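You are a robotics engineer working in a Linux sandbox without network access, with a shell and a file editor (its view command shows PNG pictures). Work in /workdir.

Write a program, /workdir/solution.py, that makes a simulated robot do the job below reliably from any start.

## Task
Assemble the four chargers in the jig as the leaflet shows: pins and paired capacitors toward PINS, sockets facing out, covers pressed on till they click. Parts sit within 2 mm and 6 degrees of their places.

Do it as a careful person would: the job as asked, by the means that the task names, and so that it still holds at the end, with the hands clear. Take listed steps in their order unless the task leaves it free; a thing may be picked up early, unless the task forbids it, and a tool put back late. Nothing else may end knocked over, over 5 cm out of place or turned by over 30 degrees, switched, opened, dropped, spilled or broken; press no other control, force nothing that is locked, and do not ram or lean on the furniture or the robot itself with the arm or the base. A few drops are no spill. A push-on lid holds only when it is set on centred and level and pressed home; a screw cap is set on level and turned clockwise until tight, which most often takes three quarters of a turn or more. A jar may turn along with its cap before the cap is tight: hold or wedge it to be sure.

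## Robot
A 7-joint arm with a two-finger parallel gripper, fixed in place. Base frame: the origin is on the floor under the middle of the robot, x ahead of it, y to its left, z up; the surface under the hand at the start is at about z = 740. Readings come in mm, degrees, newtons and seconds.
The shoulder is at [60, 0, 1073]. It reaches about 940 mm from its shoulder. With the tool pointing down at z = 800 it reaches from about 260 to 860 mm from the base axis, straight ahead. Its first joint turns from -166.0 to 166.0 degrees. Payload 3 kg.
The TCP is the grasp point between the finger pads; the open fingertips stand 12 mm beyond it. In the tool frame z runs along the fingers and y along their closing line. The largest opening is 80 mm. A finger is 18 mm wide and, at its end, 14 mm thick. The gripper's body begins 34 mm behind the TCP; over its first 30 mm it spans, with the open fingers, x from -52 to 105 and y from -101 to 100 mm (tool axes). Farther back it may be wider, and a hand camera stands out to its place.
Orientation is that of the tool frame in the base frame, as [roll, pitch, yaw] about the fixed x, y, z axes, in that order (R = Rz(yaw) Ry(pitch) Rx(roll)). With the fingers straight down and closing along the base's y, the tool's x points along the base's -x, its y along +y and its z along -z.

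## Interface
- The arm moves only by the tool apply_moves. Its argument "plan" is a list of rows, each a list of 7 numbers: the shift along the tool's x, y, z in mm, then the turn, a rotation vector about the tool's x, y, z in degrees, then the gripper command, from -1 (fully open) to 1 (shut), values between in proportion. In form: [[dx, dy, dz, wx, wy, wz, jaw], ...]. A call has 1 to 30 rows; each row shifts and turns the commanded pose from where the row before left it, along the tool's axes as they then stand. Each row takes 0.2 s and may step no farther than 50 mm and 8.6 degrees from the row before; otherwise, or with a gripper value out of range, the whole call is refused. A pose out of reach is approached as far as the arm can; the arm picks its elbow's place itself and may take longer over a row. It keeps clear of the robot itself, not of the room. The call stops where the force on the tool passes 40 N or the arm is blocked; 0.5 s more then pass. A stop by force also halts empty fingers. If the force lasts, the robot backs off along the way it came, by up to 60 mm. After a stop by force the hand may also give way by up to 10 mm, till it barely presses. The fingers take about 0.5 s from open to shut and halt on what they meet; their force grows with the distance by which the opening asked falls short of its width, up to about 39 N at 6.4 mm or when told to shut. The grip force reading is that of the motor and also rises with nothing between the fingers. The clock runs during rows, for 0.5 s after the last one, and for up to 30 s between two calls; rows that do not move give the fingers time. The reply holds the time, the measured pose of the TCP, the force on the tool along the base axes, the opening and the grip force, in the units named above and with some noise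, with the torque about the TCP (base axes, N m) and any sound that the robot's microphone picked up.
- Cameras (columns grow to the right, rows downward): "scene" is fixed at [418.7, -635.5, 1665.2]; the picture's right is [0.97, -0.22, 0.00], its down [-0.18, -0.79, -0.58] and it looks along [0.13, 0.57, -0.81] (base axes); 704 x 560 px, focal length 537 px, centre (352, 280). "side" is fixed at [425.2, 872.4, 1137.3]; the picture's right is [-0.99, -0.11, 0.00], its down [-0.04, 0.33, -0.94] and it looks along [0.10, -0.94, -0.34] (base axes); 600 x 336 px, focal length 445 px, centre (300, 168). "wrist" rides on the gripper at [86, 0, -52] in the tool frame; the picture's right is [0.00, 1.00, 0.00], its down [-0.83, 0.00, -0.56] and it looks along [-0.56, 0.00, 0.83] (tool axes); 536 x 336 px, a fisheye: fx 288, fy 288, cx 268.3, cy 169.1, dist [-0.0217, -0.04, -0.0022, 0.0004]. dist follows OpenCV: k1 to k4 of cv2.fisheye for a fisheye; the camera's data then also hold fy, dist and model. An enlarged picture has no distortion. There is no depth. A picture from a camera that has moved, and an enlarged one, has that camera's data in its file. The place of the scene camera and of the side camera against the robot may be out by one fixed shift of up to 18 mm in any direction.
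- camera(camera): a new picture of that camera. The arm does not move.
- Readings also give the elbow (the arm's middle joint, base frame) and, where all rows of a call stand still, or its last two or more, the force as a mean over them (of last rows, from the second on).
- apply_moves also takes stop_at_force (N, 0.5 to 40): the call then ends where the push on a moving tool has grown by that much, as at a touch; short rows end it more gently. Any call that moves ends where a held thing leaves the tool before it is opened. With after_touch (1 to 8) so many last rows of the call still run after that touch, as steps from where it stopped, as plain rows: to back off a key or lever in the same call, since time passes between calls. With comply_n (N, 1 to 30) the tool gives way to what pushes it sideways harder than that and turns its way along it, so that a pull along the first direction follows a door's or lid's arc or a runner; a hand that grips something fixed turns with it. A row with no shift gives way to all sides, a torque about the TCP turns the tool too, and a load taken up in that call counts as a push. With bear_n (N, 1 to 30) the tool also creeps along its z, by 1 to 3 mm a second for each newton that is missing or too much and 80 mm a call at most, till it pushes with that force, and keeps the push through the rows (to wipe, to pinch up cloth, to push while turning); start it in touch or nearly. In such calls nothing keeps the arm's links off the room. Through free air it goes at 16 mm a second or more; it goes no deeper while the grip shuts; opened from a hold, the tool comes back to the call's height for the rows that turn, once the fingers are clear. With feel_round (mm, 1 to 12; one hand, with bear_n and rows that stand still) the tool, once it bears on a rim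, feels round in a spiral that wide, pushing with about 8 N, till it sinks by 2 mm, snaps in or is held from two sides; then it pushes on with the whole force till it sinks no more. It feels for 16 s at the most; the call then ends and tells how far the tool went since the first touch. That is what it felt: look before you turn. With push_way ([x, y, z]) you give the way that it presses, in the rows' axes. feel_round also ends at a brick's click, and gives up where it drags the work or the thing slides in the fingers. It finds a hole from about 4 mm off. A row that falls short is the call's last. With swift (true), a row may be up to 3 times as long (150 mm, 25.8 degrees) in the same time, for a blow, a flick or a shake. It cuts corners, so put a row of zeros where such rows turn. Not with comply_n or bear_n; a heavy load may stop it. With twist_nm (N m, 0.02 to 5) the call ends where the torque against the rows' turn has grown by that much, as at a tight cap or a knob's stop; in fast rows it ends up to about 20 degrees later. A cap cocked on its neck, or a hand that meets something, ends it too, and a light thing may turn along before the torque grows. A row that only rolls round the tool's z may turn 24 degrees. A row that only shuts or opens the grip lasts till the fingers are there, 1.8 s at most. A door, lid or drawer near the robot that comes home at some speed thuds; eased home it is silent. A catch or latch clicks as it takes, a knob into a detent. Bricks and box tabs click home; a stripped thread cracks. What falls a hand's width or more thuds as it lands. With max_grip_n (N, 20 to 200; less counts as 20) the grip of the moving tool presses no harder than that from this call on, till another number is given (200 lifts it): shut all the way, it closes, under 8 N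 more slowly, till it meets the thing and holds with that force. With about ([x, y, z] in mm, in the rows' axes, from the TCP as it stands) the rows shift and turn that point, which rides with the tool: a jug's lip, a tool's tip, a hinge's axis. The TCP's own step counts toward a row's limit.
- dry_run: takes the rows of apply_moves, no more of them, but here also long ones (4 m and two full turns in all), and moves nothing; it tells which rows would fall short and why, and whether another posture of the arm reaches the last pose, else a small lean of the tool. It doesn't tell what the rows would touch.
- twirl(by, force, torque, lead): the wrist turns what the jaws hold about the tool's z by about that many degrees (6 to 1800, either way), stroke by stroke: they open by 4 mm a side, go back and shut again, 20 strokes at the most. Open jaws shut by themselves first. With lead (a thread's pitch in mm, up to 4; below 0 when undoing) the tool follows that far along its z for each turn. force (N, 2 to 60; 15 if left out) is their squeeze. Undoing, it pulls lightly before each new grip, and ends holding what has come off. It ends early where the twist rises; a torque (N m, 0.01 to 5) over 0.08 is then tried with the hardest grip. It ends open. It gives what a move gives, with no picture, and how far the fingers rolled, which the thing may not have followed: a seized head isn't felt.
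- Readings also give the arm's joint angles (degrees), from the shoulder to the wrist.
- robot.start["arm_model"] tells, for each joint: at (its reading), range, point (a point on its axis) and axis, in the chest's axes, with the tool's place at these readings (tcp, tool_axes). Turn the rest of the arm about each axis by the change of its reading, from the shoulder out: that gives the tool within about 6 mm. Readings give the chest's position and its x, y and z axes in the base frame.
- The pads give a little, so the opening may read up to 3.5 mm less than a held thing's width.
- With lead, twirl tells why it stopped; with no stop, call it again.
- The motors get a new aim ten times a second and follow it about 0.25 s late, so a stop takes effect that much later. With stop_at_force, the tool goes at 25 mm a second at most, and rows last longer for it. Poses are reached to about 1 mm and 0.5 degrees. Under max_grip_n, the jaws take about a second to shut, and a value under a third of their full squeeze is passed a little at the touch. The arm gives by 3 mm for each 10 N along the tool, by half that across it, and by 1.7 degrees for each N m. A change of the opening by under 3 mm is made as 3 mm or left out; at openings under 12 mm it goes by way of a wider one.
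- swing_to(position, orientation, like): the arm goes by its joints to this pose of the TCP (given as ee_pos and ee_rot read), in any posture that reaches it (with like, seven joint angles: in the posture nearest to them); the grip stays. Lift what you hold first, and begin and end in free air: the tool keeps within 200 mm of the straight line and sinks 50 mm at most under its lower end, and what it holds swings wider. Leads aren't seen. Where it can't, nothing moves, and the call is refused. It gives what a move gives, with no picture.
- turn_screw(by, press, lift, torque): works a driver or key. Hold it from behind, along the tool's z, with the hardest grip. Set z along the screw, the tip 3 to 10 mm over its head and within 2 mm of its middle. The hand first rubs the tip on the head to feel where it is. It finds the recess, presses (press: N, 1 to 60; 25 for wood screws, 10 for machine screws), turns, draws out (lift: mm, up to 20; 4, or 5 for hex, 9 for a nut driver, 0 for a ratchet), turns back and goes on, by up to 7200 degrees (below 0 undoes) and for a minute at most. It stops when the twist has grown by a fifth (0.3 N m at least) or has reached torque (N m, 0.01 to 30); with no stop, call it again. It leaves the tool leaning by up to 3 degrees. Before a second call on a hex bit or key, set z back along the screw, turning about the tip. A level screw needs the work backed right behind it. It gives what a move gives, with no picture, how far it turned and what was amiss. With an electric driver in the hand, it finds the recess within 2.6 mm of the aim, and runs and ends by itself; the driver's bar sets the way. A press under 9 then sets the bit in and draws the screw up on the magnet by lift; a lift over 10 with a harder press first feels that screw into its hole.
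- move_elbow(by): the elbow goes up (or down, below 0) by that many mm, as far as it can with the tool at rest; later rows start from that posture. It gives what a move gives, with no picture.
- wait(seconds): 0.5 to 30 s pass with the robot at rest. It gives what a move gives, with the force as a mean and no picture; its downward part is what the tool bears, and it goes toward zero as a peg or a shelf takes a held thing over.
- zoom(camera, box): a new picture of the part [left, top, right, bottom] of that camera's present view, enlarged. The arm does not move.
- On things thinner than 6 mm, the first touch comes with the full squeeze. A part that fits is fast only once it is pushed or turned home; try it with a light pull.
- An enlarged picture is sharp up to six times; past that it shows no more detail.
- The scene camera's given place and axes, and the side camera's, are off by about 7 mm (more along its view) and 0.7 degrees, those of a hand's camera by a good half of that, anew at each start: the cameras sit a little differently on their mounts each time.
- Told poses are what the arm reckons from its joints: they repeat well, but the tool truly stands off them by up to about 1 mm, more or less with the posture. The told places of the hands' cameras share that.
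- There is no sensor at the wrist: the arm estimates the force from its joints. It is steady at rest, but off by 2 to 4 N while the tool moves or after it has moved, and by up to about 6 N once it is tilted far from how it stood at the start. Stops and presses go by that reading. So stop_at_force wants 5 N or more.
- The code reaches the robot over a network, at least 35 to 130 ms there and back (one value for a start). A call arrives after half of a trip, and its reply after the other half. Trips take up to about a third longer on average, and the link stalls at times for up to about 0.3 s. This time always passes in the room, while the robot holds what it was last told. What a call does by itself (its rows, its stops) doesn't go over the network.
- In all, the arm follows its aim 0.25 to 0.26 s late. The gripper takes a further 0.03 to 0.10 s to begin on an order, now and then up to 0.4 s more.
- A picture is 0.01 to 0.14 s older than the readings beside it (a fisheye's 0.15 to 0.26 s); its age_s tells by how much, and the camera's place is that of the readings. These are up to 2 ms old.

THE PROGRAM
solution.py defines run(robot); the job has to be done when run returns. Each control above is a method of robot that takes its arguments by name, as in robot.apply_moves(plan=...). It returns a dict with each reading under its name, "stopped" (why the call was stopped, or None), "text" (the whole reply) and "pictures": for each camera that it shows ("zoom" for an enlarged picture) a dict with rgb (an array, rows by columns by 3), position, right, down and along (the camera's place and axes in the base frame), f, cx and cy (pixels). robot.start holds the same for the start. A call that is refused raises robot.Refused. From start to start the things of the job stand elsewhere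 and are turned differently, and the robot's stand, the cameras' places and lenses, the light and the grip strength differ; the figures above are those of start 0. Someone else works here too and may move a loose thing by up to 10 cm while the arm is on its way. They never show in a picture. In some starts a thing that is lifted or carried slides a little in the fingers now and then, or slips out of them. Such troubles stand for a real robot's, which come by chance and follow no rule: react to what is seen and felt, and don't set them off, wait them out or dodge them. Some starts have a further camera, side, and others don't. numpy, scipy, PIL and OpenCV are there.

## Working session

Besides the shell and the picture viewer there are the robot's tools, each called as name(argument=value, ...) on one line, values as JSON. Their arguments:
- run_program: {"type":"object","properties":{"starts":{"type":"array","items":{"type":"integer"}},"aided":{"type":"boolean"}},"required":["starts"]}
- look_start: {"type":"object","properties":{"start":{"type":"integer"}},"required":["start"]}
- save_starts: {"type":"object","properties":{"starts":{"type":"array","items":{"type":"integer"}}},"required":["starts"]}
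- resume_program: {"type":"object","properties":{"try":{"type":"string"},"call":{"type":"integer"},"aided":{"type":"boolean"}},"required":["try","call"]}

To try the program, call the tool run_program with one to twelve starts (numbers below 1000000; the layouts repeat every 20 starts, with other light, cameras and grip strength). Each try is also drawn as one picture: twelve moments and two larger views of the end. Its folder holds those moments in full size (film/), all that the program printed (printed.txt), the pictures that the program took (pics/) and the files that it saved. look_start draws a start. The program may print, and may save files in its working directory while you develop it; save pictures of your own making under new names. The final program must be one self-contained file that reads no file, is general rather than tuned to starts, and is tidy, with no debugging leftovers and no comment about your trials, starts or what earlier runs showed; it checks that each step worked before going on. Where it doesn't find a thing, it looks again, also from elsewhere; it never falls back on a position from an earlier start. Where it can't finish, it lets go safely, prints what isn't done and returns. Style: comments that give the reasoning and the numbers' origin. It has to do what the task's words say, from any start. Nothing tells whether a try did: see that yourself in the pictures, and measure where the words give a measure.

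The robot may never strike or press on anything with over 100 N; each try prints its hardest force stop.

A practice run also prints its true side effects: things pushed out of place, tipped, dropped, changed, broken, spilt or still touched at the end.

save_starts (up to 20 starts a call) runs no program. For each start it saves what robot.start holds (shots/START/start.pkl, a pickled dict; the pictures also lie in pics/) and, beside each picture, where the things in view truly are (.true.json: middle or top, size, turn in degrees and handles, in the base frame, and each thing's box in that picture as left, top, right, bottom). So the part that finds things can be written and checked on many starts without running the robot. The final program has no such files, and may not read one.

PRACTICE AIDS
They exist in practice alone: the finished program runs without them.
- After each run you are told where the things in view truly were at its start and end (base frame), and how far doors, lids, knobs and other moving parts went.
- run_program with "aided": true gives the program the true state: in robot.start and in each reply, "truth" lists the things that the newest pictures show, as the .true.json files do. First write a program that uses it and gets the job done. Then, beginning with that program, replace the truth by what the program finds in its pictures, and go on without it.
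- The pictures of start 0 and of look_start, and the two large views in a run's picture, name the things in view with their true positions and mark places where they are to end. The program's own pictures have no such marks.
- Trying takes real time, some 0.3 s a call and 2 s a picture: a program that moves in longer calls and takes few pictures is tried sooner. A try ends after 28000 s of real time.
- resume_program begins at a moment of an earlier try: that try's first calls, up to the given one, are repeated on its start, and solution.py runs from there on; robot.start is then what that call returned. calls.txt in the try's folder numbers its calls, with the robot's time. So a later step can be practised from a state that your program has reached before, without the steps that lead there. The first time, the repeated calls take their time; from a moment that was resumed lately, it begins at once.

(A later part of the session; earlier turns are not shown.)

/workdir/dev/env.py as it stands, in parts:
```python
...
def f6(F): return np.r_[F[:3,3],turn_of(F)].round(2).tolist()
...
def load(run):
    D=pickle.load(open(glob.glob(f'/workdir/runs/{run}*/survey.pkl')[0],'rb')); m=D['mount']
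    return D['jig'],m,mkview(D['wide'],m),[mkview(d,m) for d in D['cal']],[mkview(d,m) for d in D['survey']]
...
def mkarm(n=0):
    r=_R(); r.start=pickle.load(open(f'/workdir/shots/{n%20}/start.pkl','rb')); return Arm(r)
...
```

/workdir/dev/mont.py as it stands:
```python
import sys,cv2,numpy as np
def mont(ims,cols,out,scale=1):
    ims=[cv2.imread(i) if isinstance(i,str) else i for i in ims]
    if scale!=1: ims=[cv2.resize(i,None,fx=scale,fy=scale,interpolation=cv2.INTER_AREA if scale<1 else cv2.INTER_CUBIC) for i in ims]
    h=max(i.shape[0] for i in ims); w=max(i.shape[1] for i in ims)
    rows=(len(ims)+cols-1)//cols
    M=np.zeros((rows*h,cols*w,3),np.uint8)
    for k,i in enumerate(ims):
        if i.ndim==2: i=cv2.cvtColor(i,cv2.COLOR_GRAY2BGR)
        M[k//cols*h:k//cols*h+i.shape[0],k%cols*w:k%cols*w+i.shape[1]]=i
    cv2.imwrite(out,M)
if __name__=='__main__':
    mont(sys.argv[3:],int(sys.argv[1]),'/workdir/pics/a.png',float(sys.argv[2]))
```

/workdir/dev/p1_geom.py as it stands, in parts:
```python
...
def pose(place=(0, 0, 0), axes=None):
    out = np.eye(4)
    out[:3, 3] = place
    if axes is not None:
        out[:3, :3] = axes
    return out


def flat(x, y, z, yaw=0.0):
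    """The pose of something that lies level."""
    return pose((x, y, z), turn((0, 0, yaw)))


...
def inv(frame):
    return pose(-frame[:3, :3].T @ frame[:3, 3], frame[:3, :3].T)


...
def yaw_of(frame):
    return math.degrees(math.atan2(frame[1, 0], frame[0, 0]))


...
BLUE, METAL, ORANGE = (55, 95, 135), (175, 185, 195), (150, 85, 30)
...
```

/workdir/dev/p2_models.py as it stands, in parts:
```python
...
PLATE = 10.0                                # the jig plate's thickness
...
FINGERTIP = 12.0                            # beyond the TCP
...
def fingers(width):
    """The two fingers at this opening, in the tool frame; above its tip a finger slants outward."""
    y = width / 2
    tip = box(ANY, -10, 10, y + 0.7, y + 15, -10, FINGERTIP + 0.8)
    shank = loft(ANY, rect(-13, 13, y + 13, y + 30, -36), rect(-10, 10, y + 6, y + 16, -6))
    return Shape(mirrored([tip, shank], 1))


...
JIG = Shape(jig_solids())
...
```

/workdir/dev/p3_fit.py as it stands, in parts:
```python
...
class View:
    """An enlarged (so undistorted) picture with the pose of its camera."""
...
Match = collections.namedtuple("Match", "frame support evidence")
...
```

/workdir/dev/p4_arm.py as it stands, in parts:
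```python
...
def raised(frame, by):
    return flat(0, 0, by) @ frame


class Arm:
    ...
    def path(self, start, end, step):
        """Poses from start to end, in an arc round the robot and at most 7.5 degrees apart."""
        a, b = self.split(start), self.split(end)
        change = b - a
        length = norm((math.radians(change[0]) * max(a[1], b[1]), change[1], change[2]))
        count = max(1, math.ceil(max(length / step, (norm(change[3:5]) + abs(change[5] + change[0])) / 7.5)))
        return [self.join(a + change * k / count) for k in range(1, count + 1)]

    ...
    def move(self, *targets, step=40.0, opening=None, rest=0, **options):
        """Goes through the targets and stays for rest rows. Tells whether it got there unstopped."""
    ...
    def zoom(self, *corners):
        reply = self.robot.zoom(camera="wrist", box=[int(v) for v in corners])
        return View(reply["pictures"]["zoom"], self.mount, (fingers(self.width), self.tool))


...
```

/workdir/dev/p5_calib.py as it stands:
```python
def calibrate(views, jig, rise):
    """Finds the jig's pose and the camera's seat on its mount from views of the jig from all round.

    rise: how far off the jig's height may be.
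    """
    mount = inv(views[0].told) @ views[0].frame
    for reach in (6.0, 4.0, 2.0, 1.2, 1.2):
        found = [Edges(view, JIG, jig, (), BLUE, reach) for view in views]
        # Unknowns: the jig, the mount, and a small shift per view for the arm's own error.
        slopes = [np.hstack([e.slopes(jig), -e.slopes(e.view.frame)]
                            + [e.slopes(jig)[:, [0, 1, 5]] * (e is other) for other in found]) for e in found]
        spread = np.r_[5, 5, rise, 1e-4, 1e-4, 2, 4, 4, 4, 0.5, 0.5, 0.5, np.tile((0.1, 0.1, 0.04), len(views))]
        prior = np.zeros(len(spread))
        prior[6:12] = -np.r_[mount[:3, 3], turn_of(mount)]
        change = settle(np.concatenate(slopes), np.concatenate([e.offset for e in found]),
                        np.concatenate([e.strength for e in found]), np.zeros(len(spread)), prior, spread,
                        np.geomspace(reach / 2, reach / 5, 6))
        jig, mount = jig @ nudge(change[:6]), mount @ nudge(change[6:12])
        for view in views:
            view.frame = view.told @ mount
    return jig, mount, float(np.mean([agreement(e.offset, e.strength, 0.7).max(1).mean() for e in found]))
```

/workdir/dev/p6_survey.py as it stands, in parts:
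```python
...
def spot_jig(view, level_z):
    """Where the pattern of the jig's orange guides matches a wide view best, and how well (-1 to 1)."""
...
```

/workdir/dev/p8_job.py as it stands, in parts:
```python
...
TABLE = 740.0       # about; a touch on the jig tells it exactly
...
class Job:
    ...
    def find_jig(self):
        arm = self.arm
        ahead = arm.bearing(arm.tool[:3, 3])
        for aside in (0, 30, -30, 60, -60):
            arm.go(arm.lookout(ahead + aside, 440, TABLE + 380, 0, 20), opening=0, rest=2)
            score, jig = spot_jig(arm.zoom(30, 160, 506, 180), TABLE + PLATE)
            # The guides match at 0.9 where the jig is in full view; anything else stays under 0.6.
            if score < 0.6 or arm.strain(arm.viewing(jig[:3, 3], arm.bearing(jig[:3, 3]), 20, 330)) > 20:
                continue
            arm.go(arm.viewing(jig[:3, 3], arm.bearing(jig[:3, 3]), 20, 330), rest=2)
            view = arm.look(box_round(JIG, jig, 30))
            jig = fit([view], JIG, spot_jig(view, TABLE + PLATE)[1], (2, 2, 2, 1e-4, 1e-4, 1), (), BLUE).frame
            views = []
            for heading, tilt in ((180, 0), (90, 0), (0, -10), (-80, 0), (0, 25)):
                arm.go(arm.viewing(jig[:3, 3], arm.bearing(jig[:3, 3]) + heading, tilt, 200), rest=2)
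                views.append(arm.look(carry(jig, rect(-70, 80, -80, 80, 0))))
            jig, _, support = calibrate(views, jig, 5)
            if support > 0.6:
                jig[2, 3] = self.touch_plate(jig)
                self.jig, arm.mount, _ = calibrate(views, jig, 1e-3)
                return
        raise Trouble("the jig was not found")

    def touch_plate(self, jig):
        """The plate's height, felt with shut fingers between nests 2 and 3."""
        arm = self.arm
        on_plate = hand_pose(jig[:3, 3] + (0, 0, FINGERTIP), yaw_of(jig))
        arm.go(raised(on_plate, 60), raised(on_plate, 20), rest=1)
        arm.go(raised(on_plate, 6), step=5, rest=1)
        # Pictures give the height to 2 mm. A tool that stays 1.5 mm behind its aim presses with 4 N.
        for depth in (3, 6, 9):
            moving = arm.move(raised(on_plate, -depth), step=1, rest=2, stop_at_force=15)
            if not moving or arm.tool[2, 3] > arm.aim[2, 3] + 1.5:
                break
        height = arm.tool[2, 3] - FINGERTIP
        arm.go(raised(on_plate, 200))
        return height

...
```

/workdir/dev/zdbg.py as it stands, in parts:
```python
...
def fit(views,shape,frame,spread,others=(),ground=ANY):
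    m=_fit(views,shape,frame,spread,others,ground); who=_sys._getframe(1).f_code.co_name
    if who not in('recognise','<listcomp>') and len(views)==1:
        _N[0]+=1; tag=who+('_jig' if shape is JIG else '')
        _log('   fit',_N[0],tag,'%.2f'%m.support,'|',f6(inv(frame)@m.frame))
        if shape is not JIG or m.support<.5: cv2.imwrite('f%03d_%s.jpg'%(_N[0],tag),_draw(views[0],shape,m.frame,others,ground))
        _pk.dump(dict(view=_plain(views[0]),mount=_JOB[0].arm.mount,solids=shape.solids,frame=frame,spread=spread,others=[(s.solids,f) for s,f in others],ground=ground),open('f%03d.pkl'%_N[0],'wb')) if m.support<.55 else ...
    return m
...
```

run_program(starts=[40,41,42,43,46,47,49,50,51,52])

```text
start 40: the program ran to its end; ended at 76 s after 57 calls; force stops 0; side effects: none; picture: runs/020_start40/film.png
truly, at the start (base frame, mm): white lower shell middle [453.0, 61.0, 747.0], turned -104.0 degrees; charger board middle [600.0, 221.0, 749.0], turned 16.0 degrees; flat pin block middle [676.0, 128.0, 749.0], turned 95.0 degrees; white socket block middle [840.0, 176.0, 749.0], turned -115.0 degrees; white lower shell middle [468.0, 188.0, 747.0], turned -60.0 degrees; charger board middle [469.0, -426.0, 749.0], turned -85.0 degrees; flat pin block middle [828.0, -107.0, 749.0], turned 112.0 degrees; white socket block middle [837.0, 57.0, 749.0], turned 64.0 degrees; black lower shell middle [725.0, 338.0, 747.0], turned -51.0 degrees; charger board middle [534.0, 313.0, 749.0], turned 79.0 degrees; round pin block middle [755.0, 22.0, 749.0], turned -56.0 degrees; black socket block middle [807.0, -158.0, 749.0], turned 168.0 degrees; black lower shell middle [749.0, 193.0, 747.0], turned 4.0 degrees; charger board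 middle [751.0, -445.0, 749.0], turned -157.0 degrees; round pin block middle [737.0, -232.0, 749.0], turned -176.0 degrees; black socket block middle [400.0, -214.0, 749.0], turned -131.0 degrees
truly, at the end (base frame, mm): white lower shell middle [453.0, 61.0, 747.0], turned -104.0 degrees; charger board middle [600.0, 221.0, 749.0], turned 16.0 degrees; flat pin block middle [676.0, 128.0, 749.0], turned 95.0 degrees; white socket block middle [840.0, 176.0, 749.0], turned -115.0 degrees; white lower shell middle [468.0, 188.0, 747.0], turned -60.0 degrees; charger board middle [469.0, -426.0, 749.0], turned -85.0 degrees; flat pin block middle [828.0, -107.0, 749.0], turned 112.0 degrees; white socket block middle [837.0, 57.0, 749.0], turned 64.0 degrees; black lower shell middle [725.0, 338.0, 747.0], turned -51.0 degrees; charger board middle [534.0, 313.0, 749.0], turned 79.0 degrees; round pin block middle [755.0, 22.0, 749.0], turned -56.0 degrees; black socket block middle [807.0, -158.0, 749.0], turned 168.0 degrees; black lower shell middle [749.0, 193.0, 747.0], turned 4.0 degrees; charger board middle [751.0, -445.0, 749.0], turned -157.0 degrees; round pin block middle [737.0, -232.0, 749.0], turned -176.0 degrees; black socket block middle [400.0, -214.0, 749.0], turned -131.0 degrees
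20

start 41: the program ran to its end; ended at 83 s after 61 calls; force stops 0; side effects: none; picture: runs/020_start41/film.png
truly, at the start (base frame, mm): white lower shell middle [425.0, 17.0, 747.0], turned -54.0 degrees; charger board middle [475.0, 288.0, 749.0], turned -55.0 degrees; flat pin block middle [785.0, -44.0, 749.0], turned 86.0 degrees; white socket block middle [728.0, -67.0, 749.0], turned 15.0 degrees; white lower shell middle [653.0, 370.0, 747.0], turned 134.0 degrees; charger board middle [608.0, -462.0, 749.0], turned -86.0 degrees; flat pin block middle [479.0, -357.0, 749.0], turned -19.0 degrees; white socket block middle [710.0, -303.0, 749.0], turned 59.0 degrees; black lower shell middle [557.0, 170.0, 747.0], turned -175.0 degrees; charger board middle [691.0, 276.0, 749.0], turned -92.0 degrees; round pin block middle [828.0, 151.0, 749.0], turned 53.0 degrees; black socket block middle [770.0, 260.0, 749.0], turned -110.0 degrees; black lower shell middle [692.0, 153.0, 747.0], turned -94.0 degrees; charger board middle [466.0, -431.0, 749.0], turned 102.0 degrees; round pin block middle [743.0, -176.0, 749.0], turned -30.0 degrees; black socket block middle [733.0, 58.0, 749.0], turned -8.0 degrees
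truly, at the end (base frame, mm): white lower shell middle [425.0, 17.0, 747.0], turned -54.0 degrees; charger board middle [475.0, 288.0, 749.0], turned -55.0 degrees; flat pin block middle [785.0, -44.0, 749.0], turned 86.0 degrees; white socket block middle [728.0, -67.0, 749.0], turned 15.0 degrees; white lower shell middle [653.0, 370.0, 747.0], turned 134.0 degrees; charger board middle [608.0, -462.0, 749.0], turned -86.0 degrees; flat pin block middle [479.0, -357.0, 749.0], turned -19.0 degrees; white socket block middle [710.0, -303.0, 749.0], turned 59.0 degrees; black lower shell middle [557.0, 170.0, 747.0], turned -175.0 degrees; charger board middle [691.0, 276.0, 749.0], turned -92.0 degrees; round pin block middle [828.0, 151.0, 749.0], turned 53.0 degrees; black socket block middle [770.0, 260.0, 749.0], turned -110.0 degrees; black lower shell middle [692.0, 153.0, 747.0], turned -94.0 degrees; charger board middle [466.0, -431.0, 749.0], turned 102.0 degrees; round pin block middle [743.0, -176.0, 749.0], turned -30.0 degrees; black socket block middle [733.0, 58.0, 749.0], turned -8.0 degrees
20

start 42: the program crashed; ended at 79 s after 34 calls; force stops 0; side effects: none; picture: runs/020_start42/film.png
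truly, at the start (base frame, mm): white lower shell middle [621.0, 83.0, 747.0], turned -89.0 degrees; charger board middle [666.0, 249.0, 749.0], turned 95.0 degrees; flat pin block middle [832.0, 36.0, 749.0], turned 97.0 degrees; white socket block middle [757.0, -91.0, 749.0], turned -60.0 degrees; white lower shell middle [486.0, 194.0, 747.0], turned -176.0 degrees; charger board middle [387.0, -462.0, 749.0], turned 74.0 degrees; flat pin block middle [740.0, -200.0, 749.0], turned 31.0 degrees; white socket block middle [478.0, -82.0, 749.0], turned -58.0 degrees; black lower shell middle [676.0, 348.0, 747.0], turned 129.0 degrees; charger board middle [674.0, 159.0, 749.0], turned 102.0 degrees; round pin block middle [483.0, -157.0, 749.0], turned -32.0 degrees; black socket block middle [505.0, -254.0, 749.0], turned -131.0 degrees; black lower shell middle [760.0, 109.0, 747.0], turned 179.0 degrees; charger board middle [750.0, -487.0, 749.0], turned -103.0 degrees; round pin block middle [817.0, -160.0, 749.0], turned 26.0 degrees; black socket block middle [772.0, -9.0, 749.0], turned -35.0 degrees
truly, at the end (base frame, mm): white lower shell middle [621.0, 83.0, 747.0], turned -89.0 degrees; charger board middle [666.0, 249.0, 749.0], turned 95.0 degrees; flat pin block middle [832.0, 36.0, 749.0], turned 97.0 degrees; white socket block middle [757.0, -91.0, 749.0], turned -60.0 degrees; white lower shell middle [486.0, 194.0, 747.0], turned -176.0 degrees; charger board middle [387.0, -462.0, 749.0], turned 74.0 degrees; flat pin block middle [740.0, -200.0, 749.0], turned 31.0 degrees; white socket block middle [478.0, -82.0, 749.0], turned -58.0 degrees; black lower shell middle [676.0, 348.0, 747.0], turned 129.0 degrees; charger board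 middle [674.0, 159.0, 749.0], turned 102.0 degrees; round pin block middle [483.0, -157.0, 749.0], turned -32.0 degrees; black socket block middle [505.0, -254.0, 749.0], turned -131.0 degrees; black lower shell middle [760.0, 109.0, 747.0], turned 179.0 degrees; charger board middle [750.0, -487.0, 749.0], turned -103.0 degrees; round pin block middle [817.0, -160.0, 749.0], turned 26.0 degrees; black socket block middle [772.0, -9.0, 749.0], turned -35.0 degrees
Traceback (most recent call last):
  File "solution.py", line 1480, in run
    job = Job(robot); job.find_jig(); job.look_round()
                      ~~~~~~~~~~~~^^
  File "solution.py", line 1433, in g
    r=f(self,*a,**k)
  File "solution.py", line 1135, in find_jig
    raise Trouble("the jig was not found")
<run_path>.Trouble: the jig was not found

start 43: the program ran to its end; ended at 75 s after 57 calls; force stops 0; side effects: none; picture: runs/020_start43/film.png
truly, at the start (base frame, mm): white lower shell middle [451.0, 182.0, 747.0], turned 95.0 degrees; charger board middle [477.0, 455.0, 749.0], turned -62.0 degrees; flat pin block middle [845.0, -252.0, 749.0], turned 53.0 degrees; white socket block middle [806.0, 174.0, 749.0], turned -66.0 degrees; white lower shell middle [416.0, 313.0, 747.0], turned 91.0 degrees; charger board middle [595.0, -326.0, 749.0], turned 87.0 degrees; flat pin block middle [815.0, -84.0, 749.0], turned -139.0 degrees; white socket block middle [484.0, 97.0, 749.0], turned 175.0 degrees; black lower shell middle [613.0, 300.0, 747.0], turned -20.0 degrees; charger board middle [696.0, 490.0, 749.0], turned 109.0 degrees; round pin block middle [770.0, 92.0, 749.0], turned -89.0 degrees; black socket block middle [754.0, 191.0, 749.0],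 turned -172.0 degrees; black lower shell middle [744.0, 279.0, 747.0], turned 79.0 degrees; charger board middle [589.0, -259.0, 749.0], turned 73.0 degrees; round pin block middle [787.0, 15.0, 749.0], turned 39.0 degrees; black socket block middle [718.0, 14.0, 749.0], turned -65.0 degrees
truly, at the end (base frame, mm): white lower shell middle [451.0, 182.0, 747.0], turned 95.0 degrees; charger board middle [477.0, 455.0, 749.0], turned -62.0 degrees; flat pin block middle [845.0, -252.0, 749.0], turned 53.0 degrees; white socket block middle [806.0, 174.0, 749.0], turned -66.0 degrees; white lower shell middle [416.0, 313.0, 747.0], turned 91.0 degrees; charger board middle [595.0, -326.0, 749.0], turned 87.0 degrees; flat pin block middle [815.0, -84.0, 749.0], turned -139.0 degrees; white socket block middle [484.0, 97.0, 749.0], turned 175.0 degrees; black lower shell middle [613.0, 300.0, 747.0], turned -20.0 degrees; charger board middle [696.0, 490.0, 749.0], turned 109.0 degrees; round pin block middle [770.0, 92.0, 749.0], turned -89.0 degrees; black socket block middle [754.0, 191.0, 749.0], turned -172.0 degrees; black lower shell middle [744.0, 279.0, 747.0], turned 79.0 degrees; charger board middle [589.0, -259.0, 749.0], turned 73.0 degrees; round pin block middle [787.0, 15.0, 749.0], turned 39.0 degrees; black socket block middle [718.0, 14.0, 749.0], turned -65.0 degrees
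20

start 46: the program ran to its end; ended at 74 s after 57 calls; force stops 0; side effects: none; picture: runs/020_start46/film.png
truly, at the start (base frame, mm): white lower shell middle [508.0, 148.0, 747.0], turned 141.0 degrees; charger board middle [592.0, 350.0, 749.0], turned 4.0 degrees; flat pin block middle [635.0, 124.0, 749.0], turned -114.0 degrees; white socket block middle [824.0, 42.0, 749.0], turned -87.0 degrees; white lower shell middle [440.0, 260.0, 747.0], turned -78.0 degrees; charger board middle [701.0, -440.0, 749.0], turned 38.0 degrees; flat pin block middle [827.0, -144.0, 749.0], turned 91.0 degrees; white socket block middle [736.0, 33.0, 749.0], turned 64.0 degrees; black lower shell middle [740.0, 132.0, 747.0], turned -122.0 degrees; charger board middle [720.0, 265.0, 749.0], turned 164.0 degrees; round pin block middle [741.0, 395.0, 749.0], turned 44.0 degrees; black socket block middle [502.0, 65.0, 749.0], turned -8.0 degrees; black lower shell middle [577.0, 249.0, 747.0], turned -95.0 degrees; charger board middle [823.0, -255.0, 749.0], turned 16.0 degrees; round pin block middle [769.0, -139.0, 749.0], turned -19.0 degrees; black socket block middle [480.0, -116.0, 749.0], turned -13.0 degrees
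truly, at the end (base frame, mm): white lower shell middle [508.0, 148.0, 747.0], turned 141.0 degrees; charger board middle [592.0, 350.0, 749.0], turned 4.0 degrees; flat pin block middle [635.0, 124.0, 749.0], turned -114.0 degrees; white socket block middle [824.0, 42.0, 749.0], turned -87.0 degrees; white lower shell middle [440.0, 260.0, 747.0], turned -78.0 degrees; charger board middle [701.0, -440.0, 749.0], turned 38.0 degrees; flat pin block middle [827.0, -144.0, 749.0], turned 91.0 degrees; white socket block middle [736.0, 33.0, 749.0], turned 64.0 degrees; black lower shell middle [740.0, 132.0, 747.0], turned -122.0 degrees; charger board middle [720.0, 265.0, 749.0], turned 164.0 degrees; round pin block middle [741.0, 395.0, 749.0], turned 44.0 degrees; black socket block middle [502.0, 65.0, 749.0], turned -8.0 degrees; black lower shell middle [577.0, 249.0, 747.0], turned -95.0 degrees; charger board middle [823.0, -255.0, 749.0], turned 16.0 degrees; round pin block middle [769.0, -139.0, 749.0], turned -19.0 degrees; black socket block middle [480.0, -116.0, 749.0], turned -13.0 degrees
20

start 47: the program ran to its end; ended at 78 s after 57 calls; force stops 0; side effects: none; picture: runs/020_start47/film.png
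truly, at the start (base frame, mm): white lower shell middle [277.0, 433.0, 747.0], turned 176.0 degrees; charger board middle [145.0, 493.0, 749.0], turned 90.0 degrees; flat pin block middle [544.0, 650.0, 749.0], turned -53.0 degrees; white socket block middle [365.0, 551.0, 749.0], turned 55.0 degrees; white lower shell middle [308.0, 669.0, 747.0], turned -27.0 degrees; charger board middle [712.0, 91.0, 749.0], turned 118.0 degrees; flat pin block middle [530.0, 554.0, 749.0], turned 128.0 degrees; white socket block middle [366.0, 384.0, 749.0], turned -179.0 degrees; black lower shell middle [636.0, 530.0, 747.0], turned 41.0 degrees; charger board middle [455.0, 681.0, 749.0], turned 154.0 degrees; round pin block middle [579.0, 600.0, 749.0], turned -46.0 degrees; black socket block middle [539.0, 718.0, 749.0], turned -59.0 degrees; black lower shell middle [142.0, 718.0, 747.0], turned 156.0 degrees; charger board middle [857.0, 209.0, 749.0], turned -49.0 degrees; round pin block middle [691.0, 430.0, 749.0], turned -4.0 degrees; black socket block middle [798.0, 264.0, 749.0], turned -21.0 degrees
truly, at the end (base frame, mm): white lower shell middle [277.0, 433.0, 747.0], turned 176.0 degrees; charger board middle [145.0, 493.0, 749.0], turned 90.0 degrees; flat pin block middle [544.0, 650.0, 749.0], turned -53.0 degrees; white socket block middle [365.0, 551.0, 749.0], turned 55.0 degrees; white lower shell middle [308.0, 669.0, 747.0], turned -27.0 degrees; charger board middle [712.0, 91.0, 749.0], turned 118.0 degrees; flat pin block middle [530.0, 554.0, 749.0], turned 128.0 degrees; white socket block middle [366.0, 384.0, 749.0], turned -179.0 degrees; black lower shell middle [636.0, 530.0, 747.0], turned 41.0 degrees; charger board middle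 [455.0, 681.0, 749.0], turned 154.0 degrees; round pin block middle [579.0, 600.0, 749.0], turned -46.0 degrees; black socket block middle [539.0, 718.0, 749.0], turned -59.0 degrees; black lower shell middle [142.0, 718.0, 747.0], turned 156.0 degrees; charger board middle [857.0, 209.0, 749.0], turned -49.0 degrees; round pin block middle [691.0, 430.0, 749.0], turned -4.0 degrees; black socket block middle [798.0, 264.0, 749.0], turned -21.0 degrees
20

start 49: the program ran to its end; ended at 78 s after 57 calls; force stops 0; side effects: none; picture: runs/020_start49/film.png
truly, at the start (base frame, mm): white lower shell middle [498.0, 140.0, 747.0], turned -91.0 degrees; charger board middle [463.0, 324.0, 749.0], turned 142.0 degrees; flat pin block middle [483.0, 6.0, 749.0], turned -17.0 degrees; white socket block middle [503.0, -243.0, 749.0], turned -77.0 degrees; white lower shell middle [549.0, 235.0, 747.0], turned -95.0 degrees; charger board middle [440.0, -423.0, 749.0], turned 67.0 degrees; flat pin block middle [620.0, -282.0, 749.0], turned 99.0 degrees; white socket block middle [736.0, -167.0, 749.0], turned 172.0 degrees; black lower shell middle [619.0, 148.0, 747.0], turned -90.0 degrees; charger board middle [642.0, 365.0, 749.0], turned 146.0 degrees; round pin block middle [475.0, -85.0, 749.0], turned -53.0 degrees; black socket block middle [886.0, 172.0, 749.0], turned -10.0 degrees; black lower shell middle [765.0, 169.0, 747.0], turned 101.0 degrees; charger board middle [724.0, -445.0, 749.0], turned 133.0 degrees; round pin block middle [786.0, -31.0, 749.0], turned -41.0 degrees; black socket block middle [822.0, 58.0, 749.0], turned 57.0 degrees
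truly, at the end (base frame, mm): white lower shell middle [498.0, 140.0, 747.0], turned -91.0 degrees; charger board middle [463.0, 324.0, 749.0], turned 142.0 degrees; flat pin block middle [483.0, 6.0, 749.0], turned -17.0 degrees; white socket block middle [503.0, -243.0, 749.0], turned -77.0 degrees; white lower shell middle [549.0, 235.0, 747.0], turned -95.0 degrees; charger board middle [440.0, -423.0, 749.0], turned 67.0 degrees; flat pin block middle [620.0, -282.0, 749.0], turned 99.0 degrees; white socket block middle [736.0, -167.0, 749.0], turned 172.0 degrees; black lower shell middle [619.0, 148.0, 747.0], turned -90.0 degrees; charger board middle [642.0, 365.0, 749.0], turned 146.0 degrees; round pin block middle [475.0, -85.0, 749.0], turned -53.0 degrees; black socket block middle [886.0, 172.0, 749.0], turned -10.0 degrees; black lower shell middle [765.0, 169.0, 747.0], turned 101.0 degrees; charger board middle [724.0, -445.0, 749.0], turned 133.0 degrees; round pin block middle [786.0, -31.0, 749.0], turned -41.0 degrees; black socket block middle [822.0, 58.0, 749.0], turned 57.0 degrees
20

start 50: the program ran to its end; ended at 74 s after 57 calls; force stops 1, the hardest at 40 N; side effects: none; picture: runs/020_start50/film.png
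truly, at the start (base frame, mm): white lower shell middle [392.0, 137.0, 747.0], turned 136.0 degrees; charger board middle [709.0, 347.0, 749.0], turned -94.0 degrees; flat pin block middle [781.0, 7.0, 749.0], turned -68.0 degrees; white socket block middle [818.0, -128.0, 749.0], turned 58.0 degrees; white lower shell middle [586.0, 289.0, 747.0], turned 30.0 degrees; charger board middle [444.0, -316.0, 749.0], turned 146.0 degrees; flat pin block middle [491.0, -14.0, 749.0], turned -164.0 degrees; white socket block middle [697.0, 58.0, 749.0], turned -107.0 degrees; black lower shell middle [752.0, 179.0, 747.0], turned 90.0 degrees; charger board middle [668.0, 421.0, 749.0], turned 73.0 degrees; round pin block middle [764.0, 90.0, 749.0], turned 162.0 degrees; black socket block middle [886.0, 247.0, 749.0], turned 83.0 degrees; black lower shell middle [769.0, 261.0, 747.0], turned -79.0 degrees; charger board middle [749.0, -398.0, 749.0], turned -116.0 degrees; round pin block middle [457.0, -88.0, 749.0], turned 13.0 degrees; black socket block middle [721.0, -2.0, 749.0], turned 176.0 degrees
truly, at the end (base frame, mm): white lower shell middle [392.0, 137.0, 747.0], turned 136.0 degrees; charger board middle [709.0, 347.0, 749.0], turned -94.0 degrees; flat pin block middle [781.0, 7.0, 749.0], turned -68.0 degrees; white socket block middle [818.0, -128.0, 749.0], turned 58.0 degrees; white lower shell middle [586.0, 289.0, 747.0], turned 30.0 degrees; charger board middle [444.0, -316.0, 749.0], turned 146.0 degrees; flat pin block middle [491.0, -14.0, 749.0], turned -164.0 degrees; white socket block middle [697.0, 58.0, 749.0], turned -107.0 degrees; black lower shell middle [752.0, 179.0, 747.0], turned 90.0 degrees; charger board middle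 [668.0, 421.0, 749.0], turned 73.0 degrees; round pin block middle [764.0, 90.0, 749.0], turned 162.0 degrees; black socket block middle [886.0, 247.0, 749.0], turned 83.0 degrees; black lower shell middle [769.0, 261.0, 747.0], turned -79.0 degrees; charger board middle [749.0, -398.0, 749.0], turned -116.0 degrees; round pin block middle [457.0, -88.0, 749.0], turned 13.0 degrees; black socket block middle [721.0, -2.0, 749.0], turned 176.0 degrees
20

start 51: the program crashed; ended at 107 s after 46 calls; force stops 0; side effects: none; picture: runs/020_start51/film.png
truly, at the start (base frame, mm): white lower shell middle [596.0, -336.0, 747.0], turned -121.0 degrees; charger board middle [701.0, -117.0, 749.0], turned 9.0 degrees; flat pin block middle [585.0, -517.0, 749.0], turned -87.0 degrees; white socket block middle [517.0, -216.0, 749.0], turned 148.0 degrees; white lower shell middle [607.0, -78.0, 747.0], turned -36.0 degrees; charger board middle [51.0, -617.0, 749.0], turned -132.0 degrees; flat pin block middle [344.0, -376.0, 749.0], turned 136.0 degrees; white socket block middle [394.0, -632.0, 749.0], turned 71.0 degrees; black lower shell middle [708.0, -450.0, 747.0], turned -48.0 degrees; charger board middle [783.0, -251.0, 749.0], turned -40.0 degrees; round pin block middle [491.0, -656.0, 749.0], turned 128.0 degrees; black socket block middle [308.0, -413.0, 749.0], turned -22.0 degrees; black lower shell middle [695.0, -310.0, 747.0], turned -125.0 degrees; charger board middle [234.0, -754.0, 749.0], turned 0.0 degrees; round pin block middle [562.0, -606.0, 749.0], turned -103.0 degrees; black socket block middle [384.0, -264.0, 749.0], turned -158.0 degrees
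truly, at the end (base frame, mm): white lower shell middle [596.0, -336.0, 747.0], turned -121.0 degrees; charger board middle [701.0, -117.0, 749.0], turned 9.0 degrees; flat pin block middle [585.0, -517.0, 749.0], turned -87.0 degrees; white socket block middle [517.0, -216.0, 749.0], turned 148.0 degrees; white lower shell middle [607.0, -78.0, 747.0], turned -36.0 degrees; charger board middle [51.0, -617.0, 749.0], turned -132.0 degrees; flat pin block middle [344.0, -376.0, 749.0], turned 136.0 degrees; white socket block middle [394.0, -632.0, 749.0], turned 71.0 degrees; black lower shell middle [708.0, -450.0, 747.0], turned -48.0 degrees; charger board middle [783.0, -251.0, 749.0], turned -40.0 degrees; round pin block middle [491.0, -656.0, 749.0], turned 128.0 degrees; black socket block middle [308.0, -413.0, 749.0], turned -22.0 degrees; black lower shell middle [695.0, -310.0, 747.0], turned -125.0 degrees; charger board middle [234.0, -754.0, 749.0], turned 0.0 degrees; round pin block middle [562.0, -606.0, 749.0], turned -103.0 degrees; black socket block middle [384.0, -264.0, 749.0], turned -158.0 degrees
Traceback (most recent call last):
  File "solution.py", line 1480, in run
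    job = Job(robot); job.find_jig(); job.look_round()
                      ~~~~~~~~~~~~^^
  File "solution.py", line 1433, in g
    r=f(self,*a,**k)
  File "solution.py", line 1135, in find_jig
    raise Trouble("the jig was not found")
<run_path>.Trouble: the jig was not found

start 52: the program ran to its end; ended at 86 s after 61 calls; force stops 0; side effects: none; picture: runs/020_start52/film.png
truly, at the start (base frame, mm): white lower shell middle [542.0, 186.0, 747.0], turned -70.0 degrees; charger board middle [419.0, 331.0, 749.0], turned 35.0 degrees; flat pin block middle [848.0, -344.0, 749.0], turned 105.0 degrees; white socket block middle [492.0, -182.0, 749.0], turned -92.0 degrees; white lower shell middle [424.0, -59.0, 747.0], turned -29.0 degrees; charger board middle [582.0, -447.0, 749.0], turned -88.0 degrees; flat pin block middle [753.0, -37.0, 749.0], turned -84.0 degrees; white socket block middle [732.0, -115.0, 749.0], turned 153.0 degrees; black lower shell middle [754.0, 158.0, 747.0], turned -80.0 degrees; charger board middle [671.0, 243.0, 749.0], turned -1.0 degrees; round pin block middle [814.0, -50.0, 749.0], turned -151.0 degrees; black socket block middle [776.0, -224.0, 749.0], turned 50.0 degrees; black lower shell middle [671.0, 365.0, 747.0], turned 124.0 degrees; charger board middle [733.0, -385.0, 749.0], turned -86.0 degrees; round pin block middle [800.0, -149.0, 749.0], turned 177.0 degrees; black socket block middle [765.0, 91.0, 749.0], turned -18.0 degrees
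truly, at the end (base frame, mm): white lower shell middle [542.0, 186.0, 747.0], turned -70.0 degrees; charger board middle [419.0, 331.0, 749.0], turned 35.0 degrees; flat pin block middle [848.0, -344.0, 749.0], turned 105.0 degrees; white socket block middle [492.0, -182.0, 749.0], turned -92.0 degrees; white lower shell middle [424.0, -59.0, 747.0], turned -29.0 degrees; charger board middle [582.0, -447.0, 749.0], turned -88.0 degrees; flat pin block middle [753.0, -37.0, 749.0], turned -84.0 degrees; white socket block middle [732.0, -115.0, 749.0], turned 153.0 degrees; black lower shell middle [754.0, 158.0, 747.0], turned -80.0 degrees; charger board middle [671.0, 243.0, 749.0], turned -1.0 degrees; round pin block middle [814.0, -50.0, 749.0], turned -151.0 degrees; black socket block middle [776.0, -224.0, 749.0], turned 50.0 degrees; black lower shell middle [671.0, 365.0, 747.0], turned 124.0 degrees; charger board middle [733.0, -385.0, 749.0], turned -86.0 degrees; round pin block middle [800.0, -149.0, 749.0], turned 177.0 degrees; black socket block middle [765.0, 91.0, 749.0], turned -18.0 degrees
20
```

```bash
cd /workdir/runs; cat 020_start42/log.txt 020_start51/log.txt 020_start50/log.txt | cut -c1-200; ls 020_start42/pics | tr '\n' ' '; cd ../dev; python3 mont.py 3 0.6 $(ls ../runs/020_start42/pics/*zoom*.png | head -9)
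```

```text
[8 14]    fit 1 find_jig_jig 0.92 | -2.1 0.6 5.6 0.0 0.0 -0.4
[24 55]    fit 2 find_jig_jig 0.91 | -0.7 -0.7 5.2 0.0 0.0 -0.5
[4 8]    fit 1 find_jig_jig 0.92 | 0.8 -0.7 1.9 0.0 0.0 0.8
[18 38]    fit 2 find_jig_jig 0.92 | -0.1 -0.4 1.9 0.0 0.0 0.9
[34 77]    fit 3 find_jig_jig 0.93 | 0.3 -1.1 1.8 0.0 0.0 0.9
[4 6]    fit 1 find_jig_jig 0.92 | -0.0 0.2 0.9 0.0 -0.0 -0.2
[17 32]   ! stopped in row 7: the force on the tool passed its limit at  None [-0.4, -0.7, 0.1] 0.0 [601.4, -20.1, 762.7] [] [29.9, 37.1, -28.5, 124.4, 39.0, 27.4, -28.9]
[17 34]     mv touch_plate z 762.7 err [0. 0. 0.] 0.0 F [-0.4, -0.7, 0.1] 0.0
[18 36] jig 600.8 -19.6 750.7 0.0 0.0 -0.1 mount 5.9 0.9 0.3 0.2 -0.4 -0.2
[57 74] survey 20 of 20 []
000_scene.json 000_scene.png 000_side.json 000_side.png 000_wrist.json 000_wrist.png 002_zoom.json 002_zoom.png 005_zoom.json 005_zoom.png 007_zoom.json 007_zoom.png 010_zoom.json 010_zoom.png 013_zoom.json 013_zoom.png 015_zoom.json 015_zoom.png 018_zoom.json 018_zoom.png 020_zoom.json 020_zoom.png 023_zoom.json 023_zoom.png 026_zoom.json 026_zoom.png 029_zoom.json 029_zoom.png 031_zoom.json 031_zoom.png 034_zoom.json 034_zoom.png 036_zoom.json 036_zoom.png 039_zoom.json 039_zoom.png 041_zoom.json 041_zoom.png 044_zoom.json 044_zoom.png 
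```

View /workdir/pics/a.png

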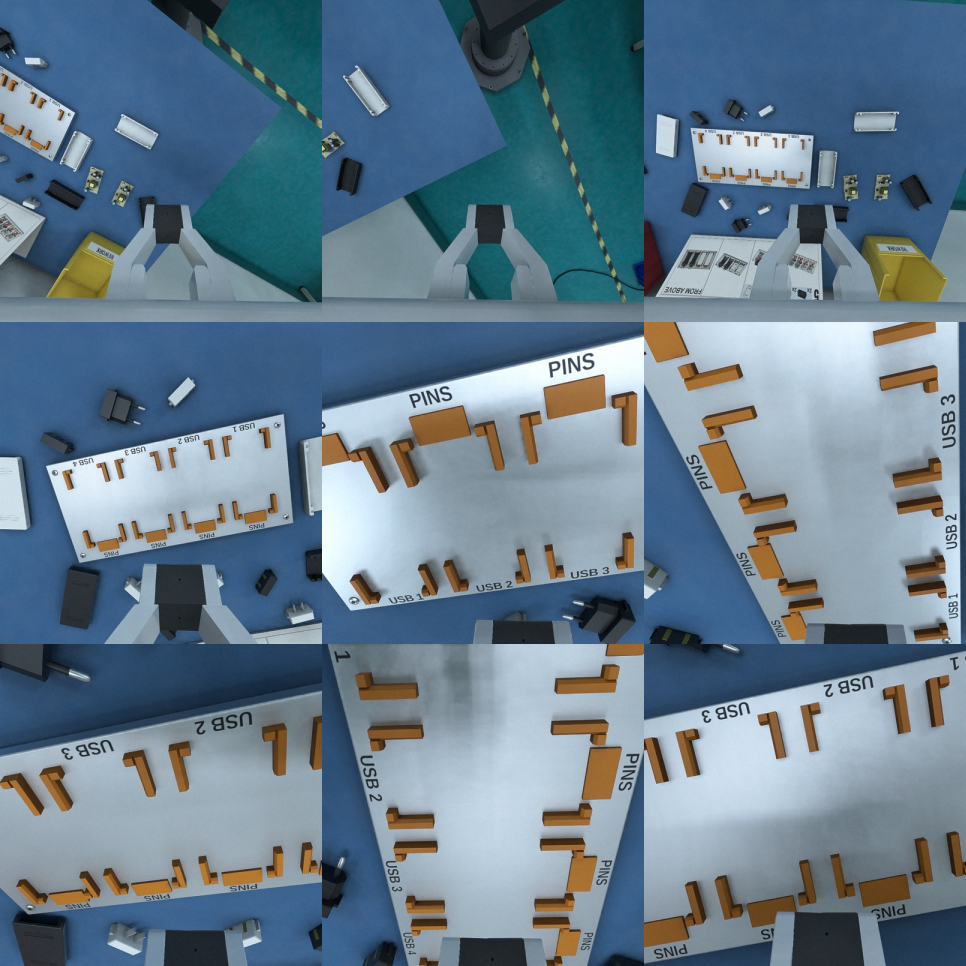

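```bash
cd /workdir/dev; grep -h ' jig ' ../runs/0*/log.txt | cut -c1-90; cat ../runs/020_start42/pics/013_zoom.json | head -c 600; echo; cat > tc.py <<'E'
from env import *
def pic(f):
    j=json.load(open(f[:-4]+'.json')); j['rgb']=cv2.imread(f)[...,::-1]; return j
EYE=mkarm().eye
def view(f):
    v=View(pic(f),np.eye(4),None); v.hand=(fingers(0),v.told@inv(EYE)); return v
def calset(run):
    fs=sorted(glob.glob(f'/workdir/runs/{run}/pics/*zoom.png')); V=[]
    for f in fs[:10]:
        v=view(f); V.append(v)
        if len(V)>=7 and v.f>V[0].f*1.3 and V[-6].f>V[0].f*1.1 and V[-7].f<V[0].f*1.1: break
    v=V[-6]; jig=fit([v],JIG,spot_jig(v,TABLE+PLATE)[1],(2,2,2,1e-4,1e-4,1),(),BLUE).frame
    return jig,V[-5:]
if __name__=='__main__':
  for run in ('020_start42','020_start51'):
    jig,V=calset(run); print(run,f6(jig))
    for v in V:
        m=fit([v],JIG,jig,(5,5,5,.4,.4,.6),(),BLUE); print('  ',round(m.support,2),f6(inv(jig)@m.frame))
    j,m,s=calibrate(V,jig,5); print(f6(j),f6(m),s)
E
python3 tc.py
```

```text
[17 34] jig 599.7 -69.3 750.5 -0.0 0.0 0.3 mount -2.8 1.9 -0.8 -0.1 -0.3 -0.0
[17 36] jig 599.4 -169.5 750.0 -0.0 -0.0 0.1 mount -4.0 3.3 -7.9 0.0 0.4 -0.3
[17 34] jig 599.3 -19.3 750.6 0.0 0.0 0.0 mount -0.8 2.8 -6.4 0.1 -0.2 0.1
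[17 35] jig 599.1 -118.7 749.6 0.0 0.0 0.3 mount 0.7 -3.2 -4.6 -0.1 0.1 -0.1
[18 37] jig 600.4 -69.7 750.4 0.0 0.0 -0.0 mount -1.1 0.2 3.2 -0.2 -0.1 0.3
[22 46] jig 598.9 -121.3 750.0 0.0 0.0 0.2 mount 3.1 -2.5 2.0 0.0 -0.4 -0.1
[18 36] jig 599.2 29.7 750.1 -0.0 0.0 0.0 mount 5.4 2.1 -3.0 -0.2 0.0 0.7
[18 36] jig 600.6 -70.4 750.4 -0.0 -0.0 -0.2 mount 1.7 4.6 2.0 0.1 -0.0 0.5
[18 38] jig 507.8 410.9 750.1 0.0 0.0 45.0 mount 0.5 -1.6 -0.4 -0.1 0.2 -0.3
[18 38] jig 600.1 -69.6 750.6 -0.0 0.0 0.0 mount -1.5 1.7 -7.2 0.2 0.0 -0.3
[18 36] jig 600.8 -19.6 750.7 0.0 0.0 -0.1 mount 5.9 0.9 0.3 0.2 -0.4 -0.2
[22 46] jig 600.4 -69.4 750.1 0.0 0.0 0.2 mount 0.3 0.8 -0.2 -0.1 0.0 -0.2
{"position": [706.2, -136.5, 921.4], "right": [-0.2075, -0.9783, -0.0007], "down": [-0.8113, 0.1717, 0.5588], "along": [-0.5466, 0.1166, -0.8293], "f": 513.5, "cx": 311.6, "cy": 332.4, "age_s": 0.234}
020_start42 [597.35, -112.29, 755.62, 0.0, 0.0, -0.37]
   0.4 [5.98, 5.9, -2.24, -0.72, 0.03, 0.23]
   0.43 [-4.21, 7.39, -1.92, -0.26, 0.56, 0.41]
   0.91 [-2.78, -1.27, -2.36, 0.72, 0.17, 0.54]
   0.9 [7.4, -2.2, -1.35, 0.23, -0.69, 0.35]
   0.89 [0.28, -1.95, 0.43, 0.62, 0.2, -0.02]
[597.67, -117.71, 748.99, -0.0, 0.0, 0.17] [-1.51, -1.52, 6.46, -0.38, -0.56, -0.56] 0.5746572608000119
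020_start51 [403.14, -438.35, 751.9, 0.0, 0.0, -45.15]
   0.18 [-5.54, 4.62, -0.12, -0.4, 0.03, 0.15]
   0.89 [9.22, -0.23, -1.26, -0.25, 0.21, 0.09]
   0.89 [-0.63, 0.26, -2.05, 0.11, 0.38, 0.11]
   0.49 [-0.26, 4.29, -1.31, 0.25, 0.17, 0.06]
   0.87 [1.11, -0.11, 0.49, 0.03, 0.37, -0.0]
[406.77, -438.41, 747.89, 0.0, 0.0, -44.82] [2.47, -0.98, 3.94, -0.44, 0.09, -0.27] 0.5679167852733704
```

```bash
cd /workdir/dev; python3 - <<'E'
s=open('p5_calib.py').read()
new='''def sighting(view, jig):
    """The jig as one view has it. The camera may sit 10 mm off, which is 20 between opposite views."""
    best = Match(jig, 0.0, 0.0)
    for x, y in sorted(itertools.product((0, -8, 8, -16, 16), repeat=2), key=norm):
        if best.support < 0.75:
            match = fit([view], JIG, jig @ flat(x, y, 0), (4, 4, 4, 0.4, 0.4, 0.6), (), BLUE)
            best = max(best, match, key=lambda m: m.support)
    return best.frame


def reconcile(views, jig):
    """Shifts the jig, and the camera on its mount, so that the views roughly agree on where the jig is."""
    sightings = [sighting(view, jig) for view in views]
    # The last rows keep the mount's shift small where the views leave it open, as along the vertical.
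    terms = [np.hstack([np.eye(3), -view.told[:3, :3]]) for view in views] + [0.2 * np.eye(6)[3:]]
    shifts = np.linalg.lstsq(np.vstack(terms), np.r_[np.ravel([s[:3, 3] for s in sightings]), 0, 0, 0], rcond=None)[0]
    for view in views:
        view.frame = view.told @ pose(shifts[3:])
    return flat(*shifts[:3], yaw_of(jig) + np.mean([yaw_of(inv(jig) @ s) for s in sightings]))


'''
s=new+s.replace("for reach in (6.0, 4.0, 2.0, 1.2, 1.2):","for reach in (4.0, 2.5, 1.2, 1.2):")
open('p5_calib.py','w').write(s)
s=open('p8_job.py').read()
s=s.replace("calibrate(views, jig, 5)","calibrate(views, reconcile(views, jig), 5)")
old=s[s.index('        for depth in (3, 6, 9):'):s.index('        height = arm.tool[2, 3] - FINGERTIP')]
s=s.replace(old,'''        depth = 3
        for _ in range(6):
            if arm.move(raised(on_plate, -depth), step=1, rest=2):
                if arm.tool[2, 3] > arm.aim[2, 3] + 1.5:
                    break
                depth += 3
''')
open('p8_job.py','w').write(s)
E
cat > t10.py <<'E'
from tc import *
for d in sorted(glob.glob('/workdir/runs/020_*')):
    run=os.path.basename(d); jig,V=calset(run); t=time.time()
    j0=reconcile(V,jig); m0=f6(inv(V[0].told)@V[0].frame)[:3]; j,m,s=calibrate(V,j0,5); j2=j.copy(); j2[2,3]=750; j2,m2,s2=calibrate(V,j2,1e-3)
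    print(run[-2:],f6(j0)[:3],m0,'|',f6(j)[:3],'%.2f'%s,f6(m2),'%.2f'%s2,'%.0fs'%(time.time()-t))
E
python3 t10.py
```

```text
40 [600.38, -69.68, 749.62] [-1.44, 0.45, 3.88] | [600.31, -69.65, 749.05] 0.90 [-1.05, -0.01, 3.57, -0.19, -0.11, 0.27] 0.89 2s
41 [599.0, -121.29, 749.58] [1.75, -2.9, 2.34] | [598.88, -121.25, 748.56] 0.89 [3.13, -2.48, 2.01, 0.05, -0.39, -0.06] 0.87 2s
42 [599.48, -119.77, 750.45] [-5.03, 2.26, 6.12] | [599.46, -119.81, 749.73] 0.91 [-2.76, 0.97, 6.49, -0.32, -0.66, -0.31] 0.91 2s
43 [599.11, 29.68, 748.38] [5.42, 1.63, -1.58] | [599.19, 29.66, 749.05] 0.90 [5.45, 2.04, -2.92, -0.15, 0.0, 0.74] 0.89 2s
46 [600.54, -70.36, 749.26] [1.61, 3.61, 2.93] | [600.61, -70.43, 749.42] 0.89 [1.76, 4.42, 2.31, 0.11, -0.05, 0.49] 0.89 2s
47 [507.77, 410.87, 749.42] [1.13, -1.66, 0.17] | [507.73, 410.86, 748.95] 0.87 [0.55, -1.68, -0.3, -0.1, 0.17, -0.29] 0.86 2s
49 [599.98, -69.57, 748.31] [-1.45, -0.22, -5.17] | [600.0, -69.58, 749.12] 0.90 [-1.45, 1.33, -6.65, 0.18, -0.0, -0.31] 0.90 2s
50 [600.81, -19.67, 749.42] [4.61, -0.35, 1.39] | [600.79, -19.64, 749.36] 0.90 [5.88, 0.49, 0.94, 0.16, -0.35, -0.16] 0.90 2s
51 [409.75, -438.51, 748.86] [4.95, 2.55, 3.9] | [409.76, -438.48, 748.46] 0.90 [4.92, 2.09, 2.94, -0.32, 0.03, -0.14] 0.87 3s
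52 [600.36, -69.38, 748.82] [0.27, 0.56, 0.91] | [600.36, -69.36, 748.84] 0.90 [0.26, 0.75, -0.11, -0.13, 0.0, -0.15] 0.89 2s
```

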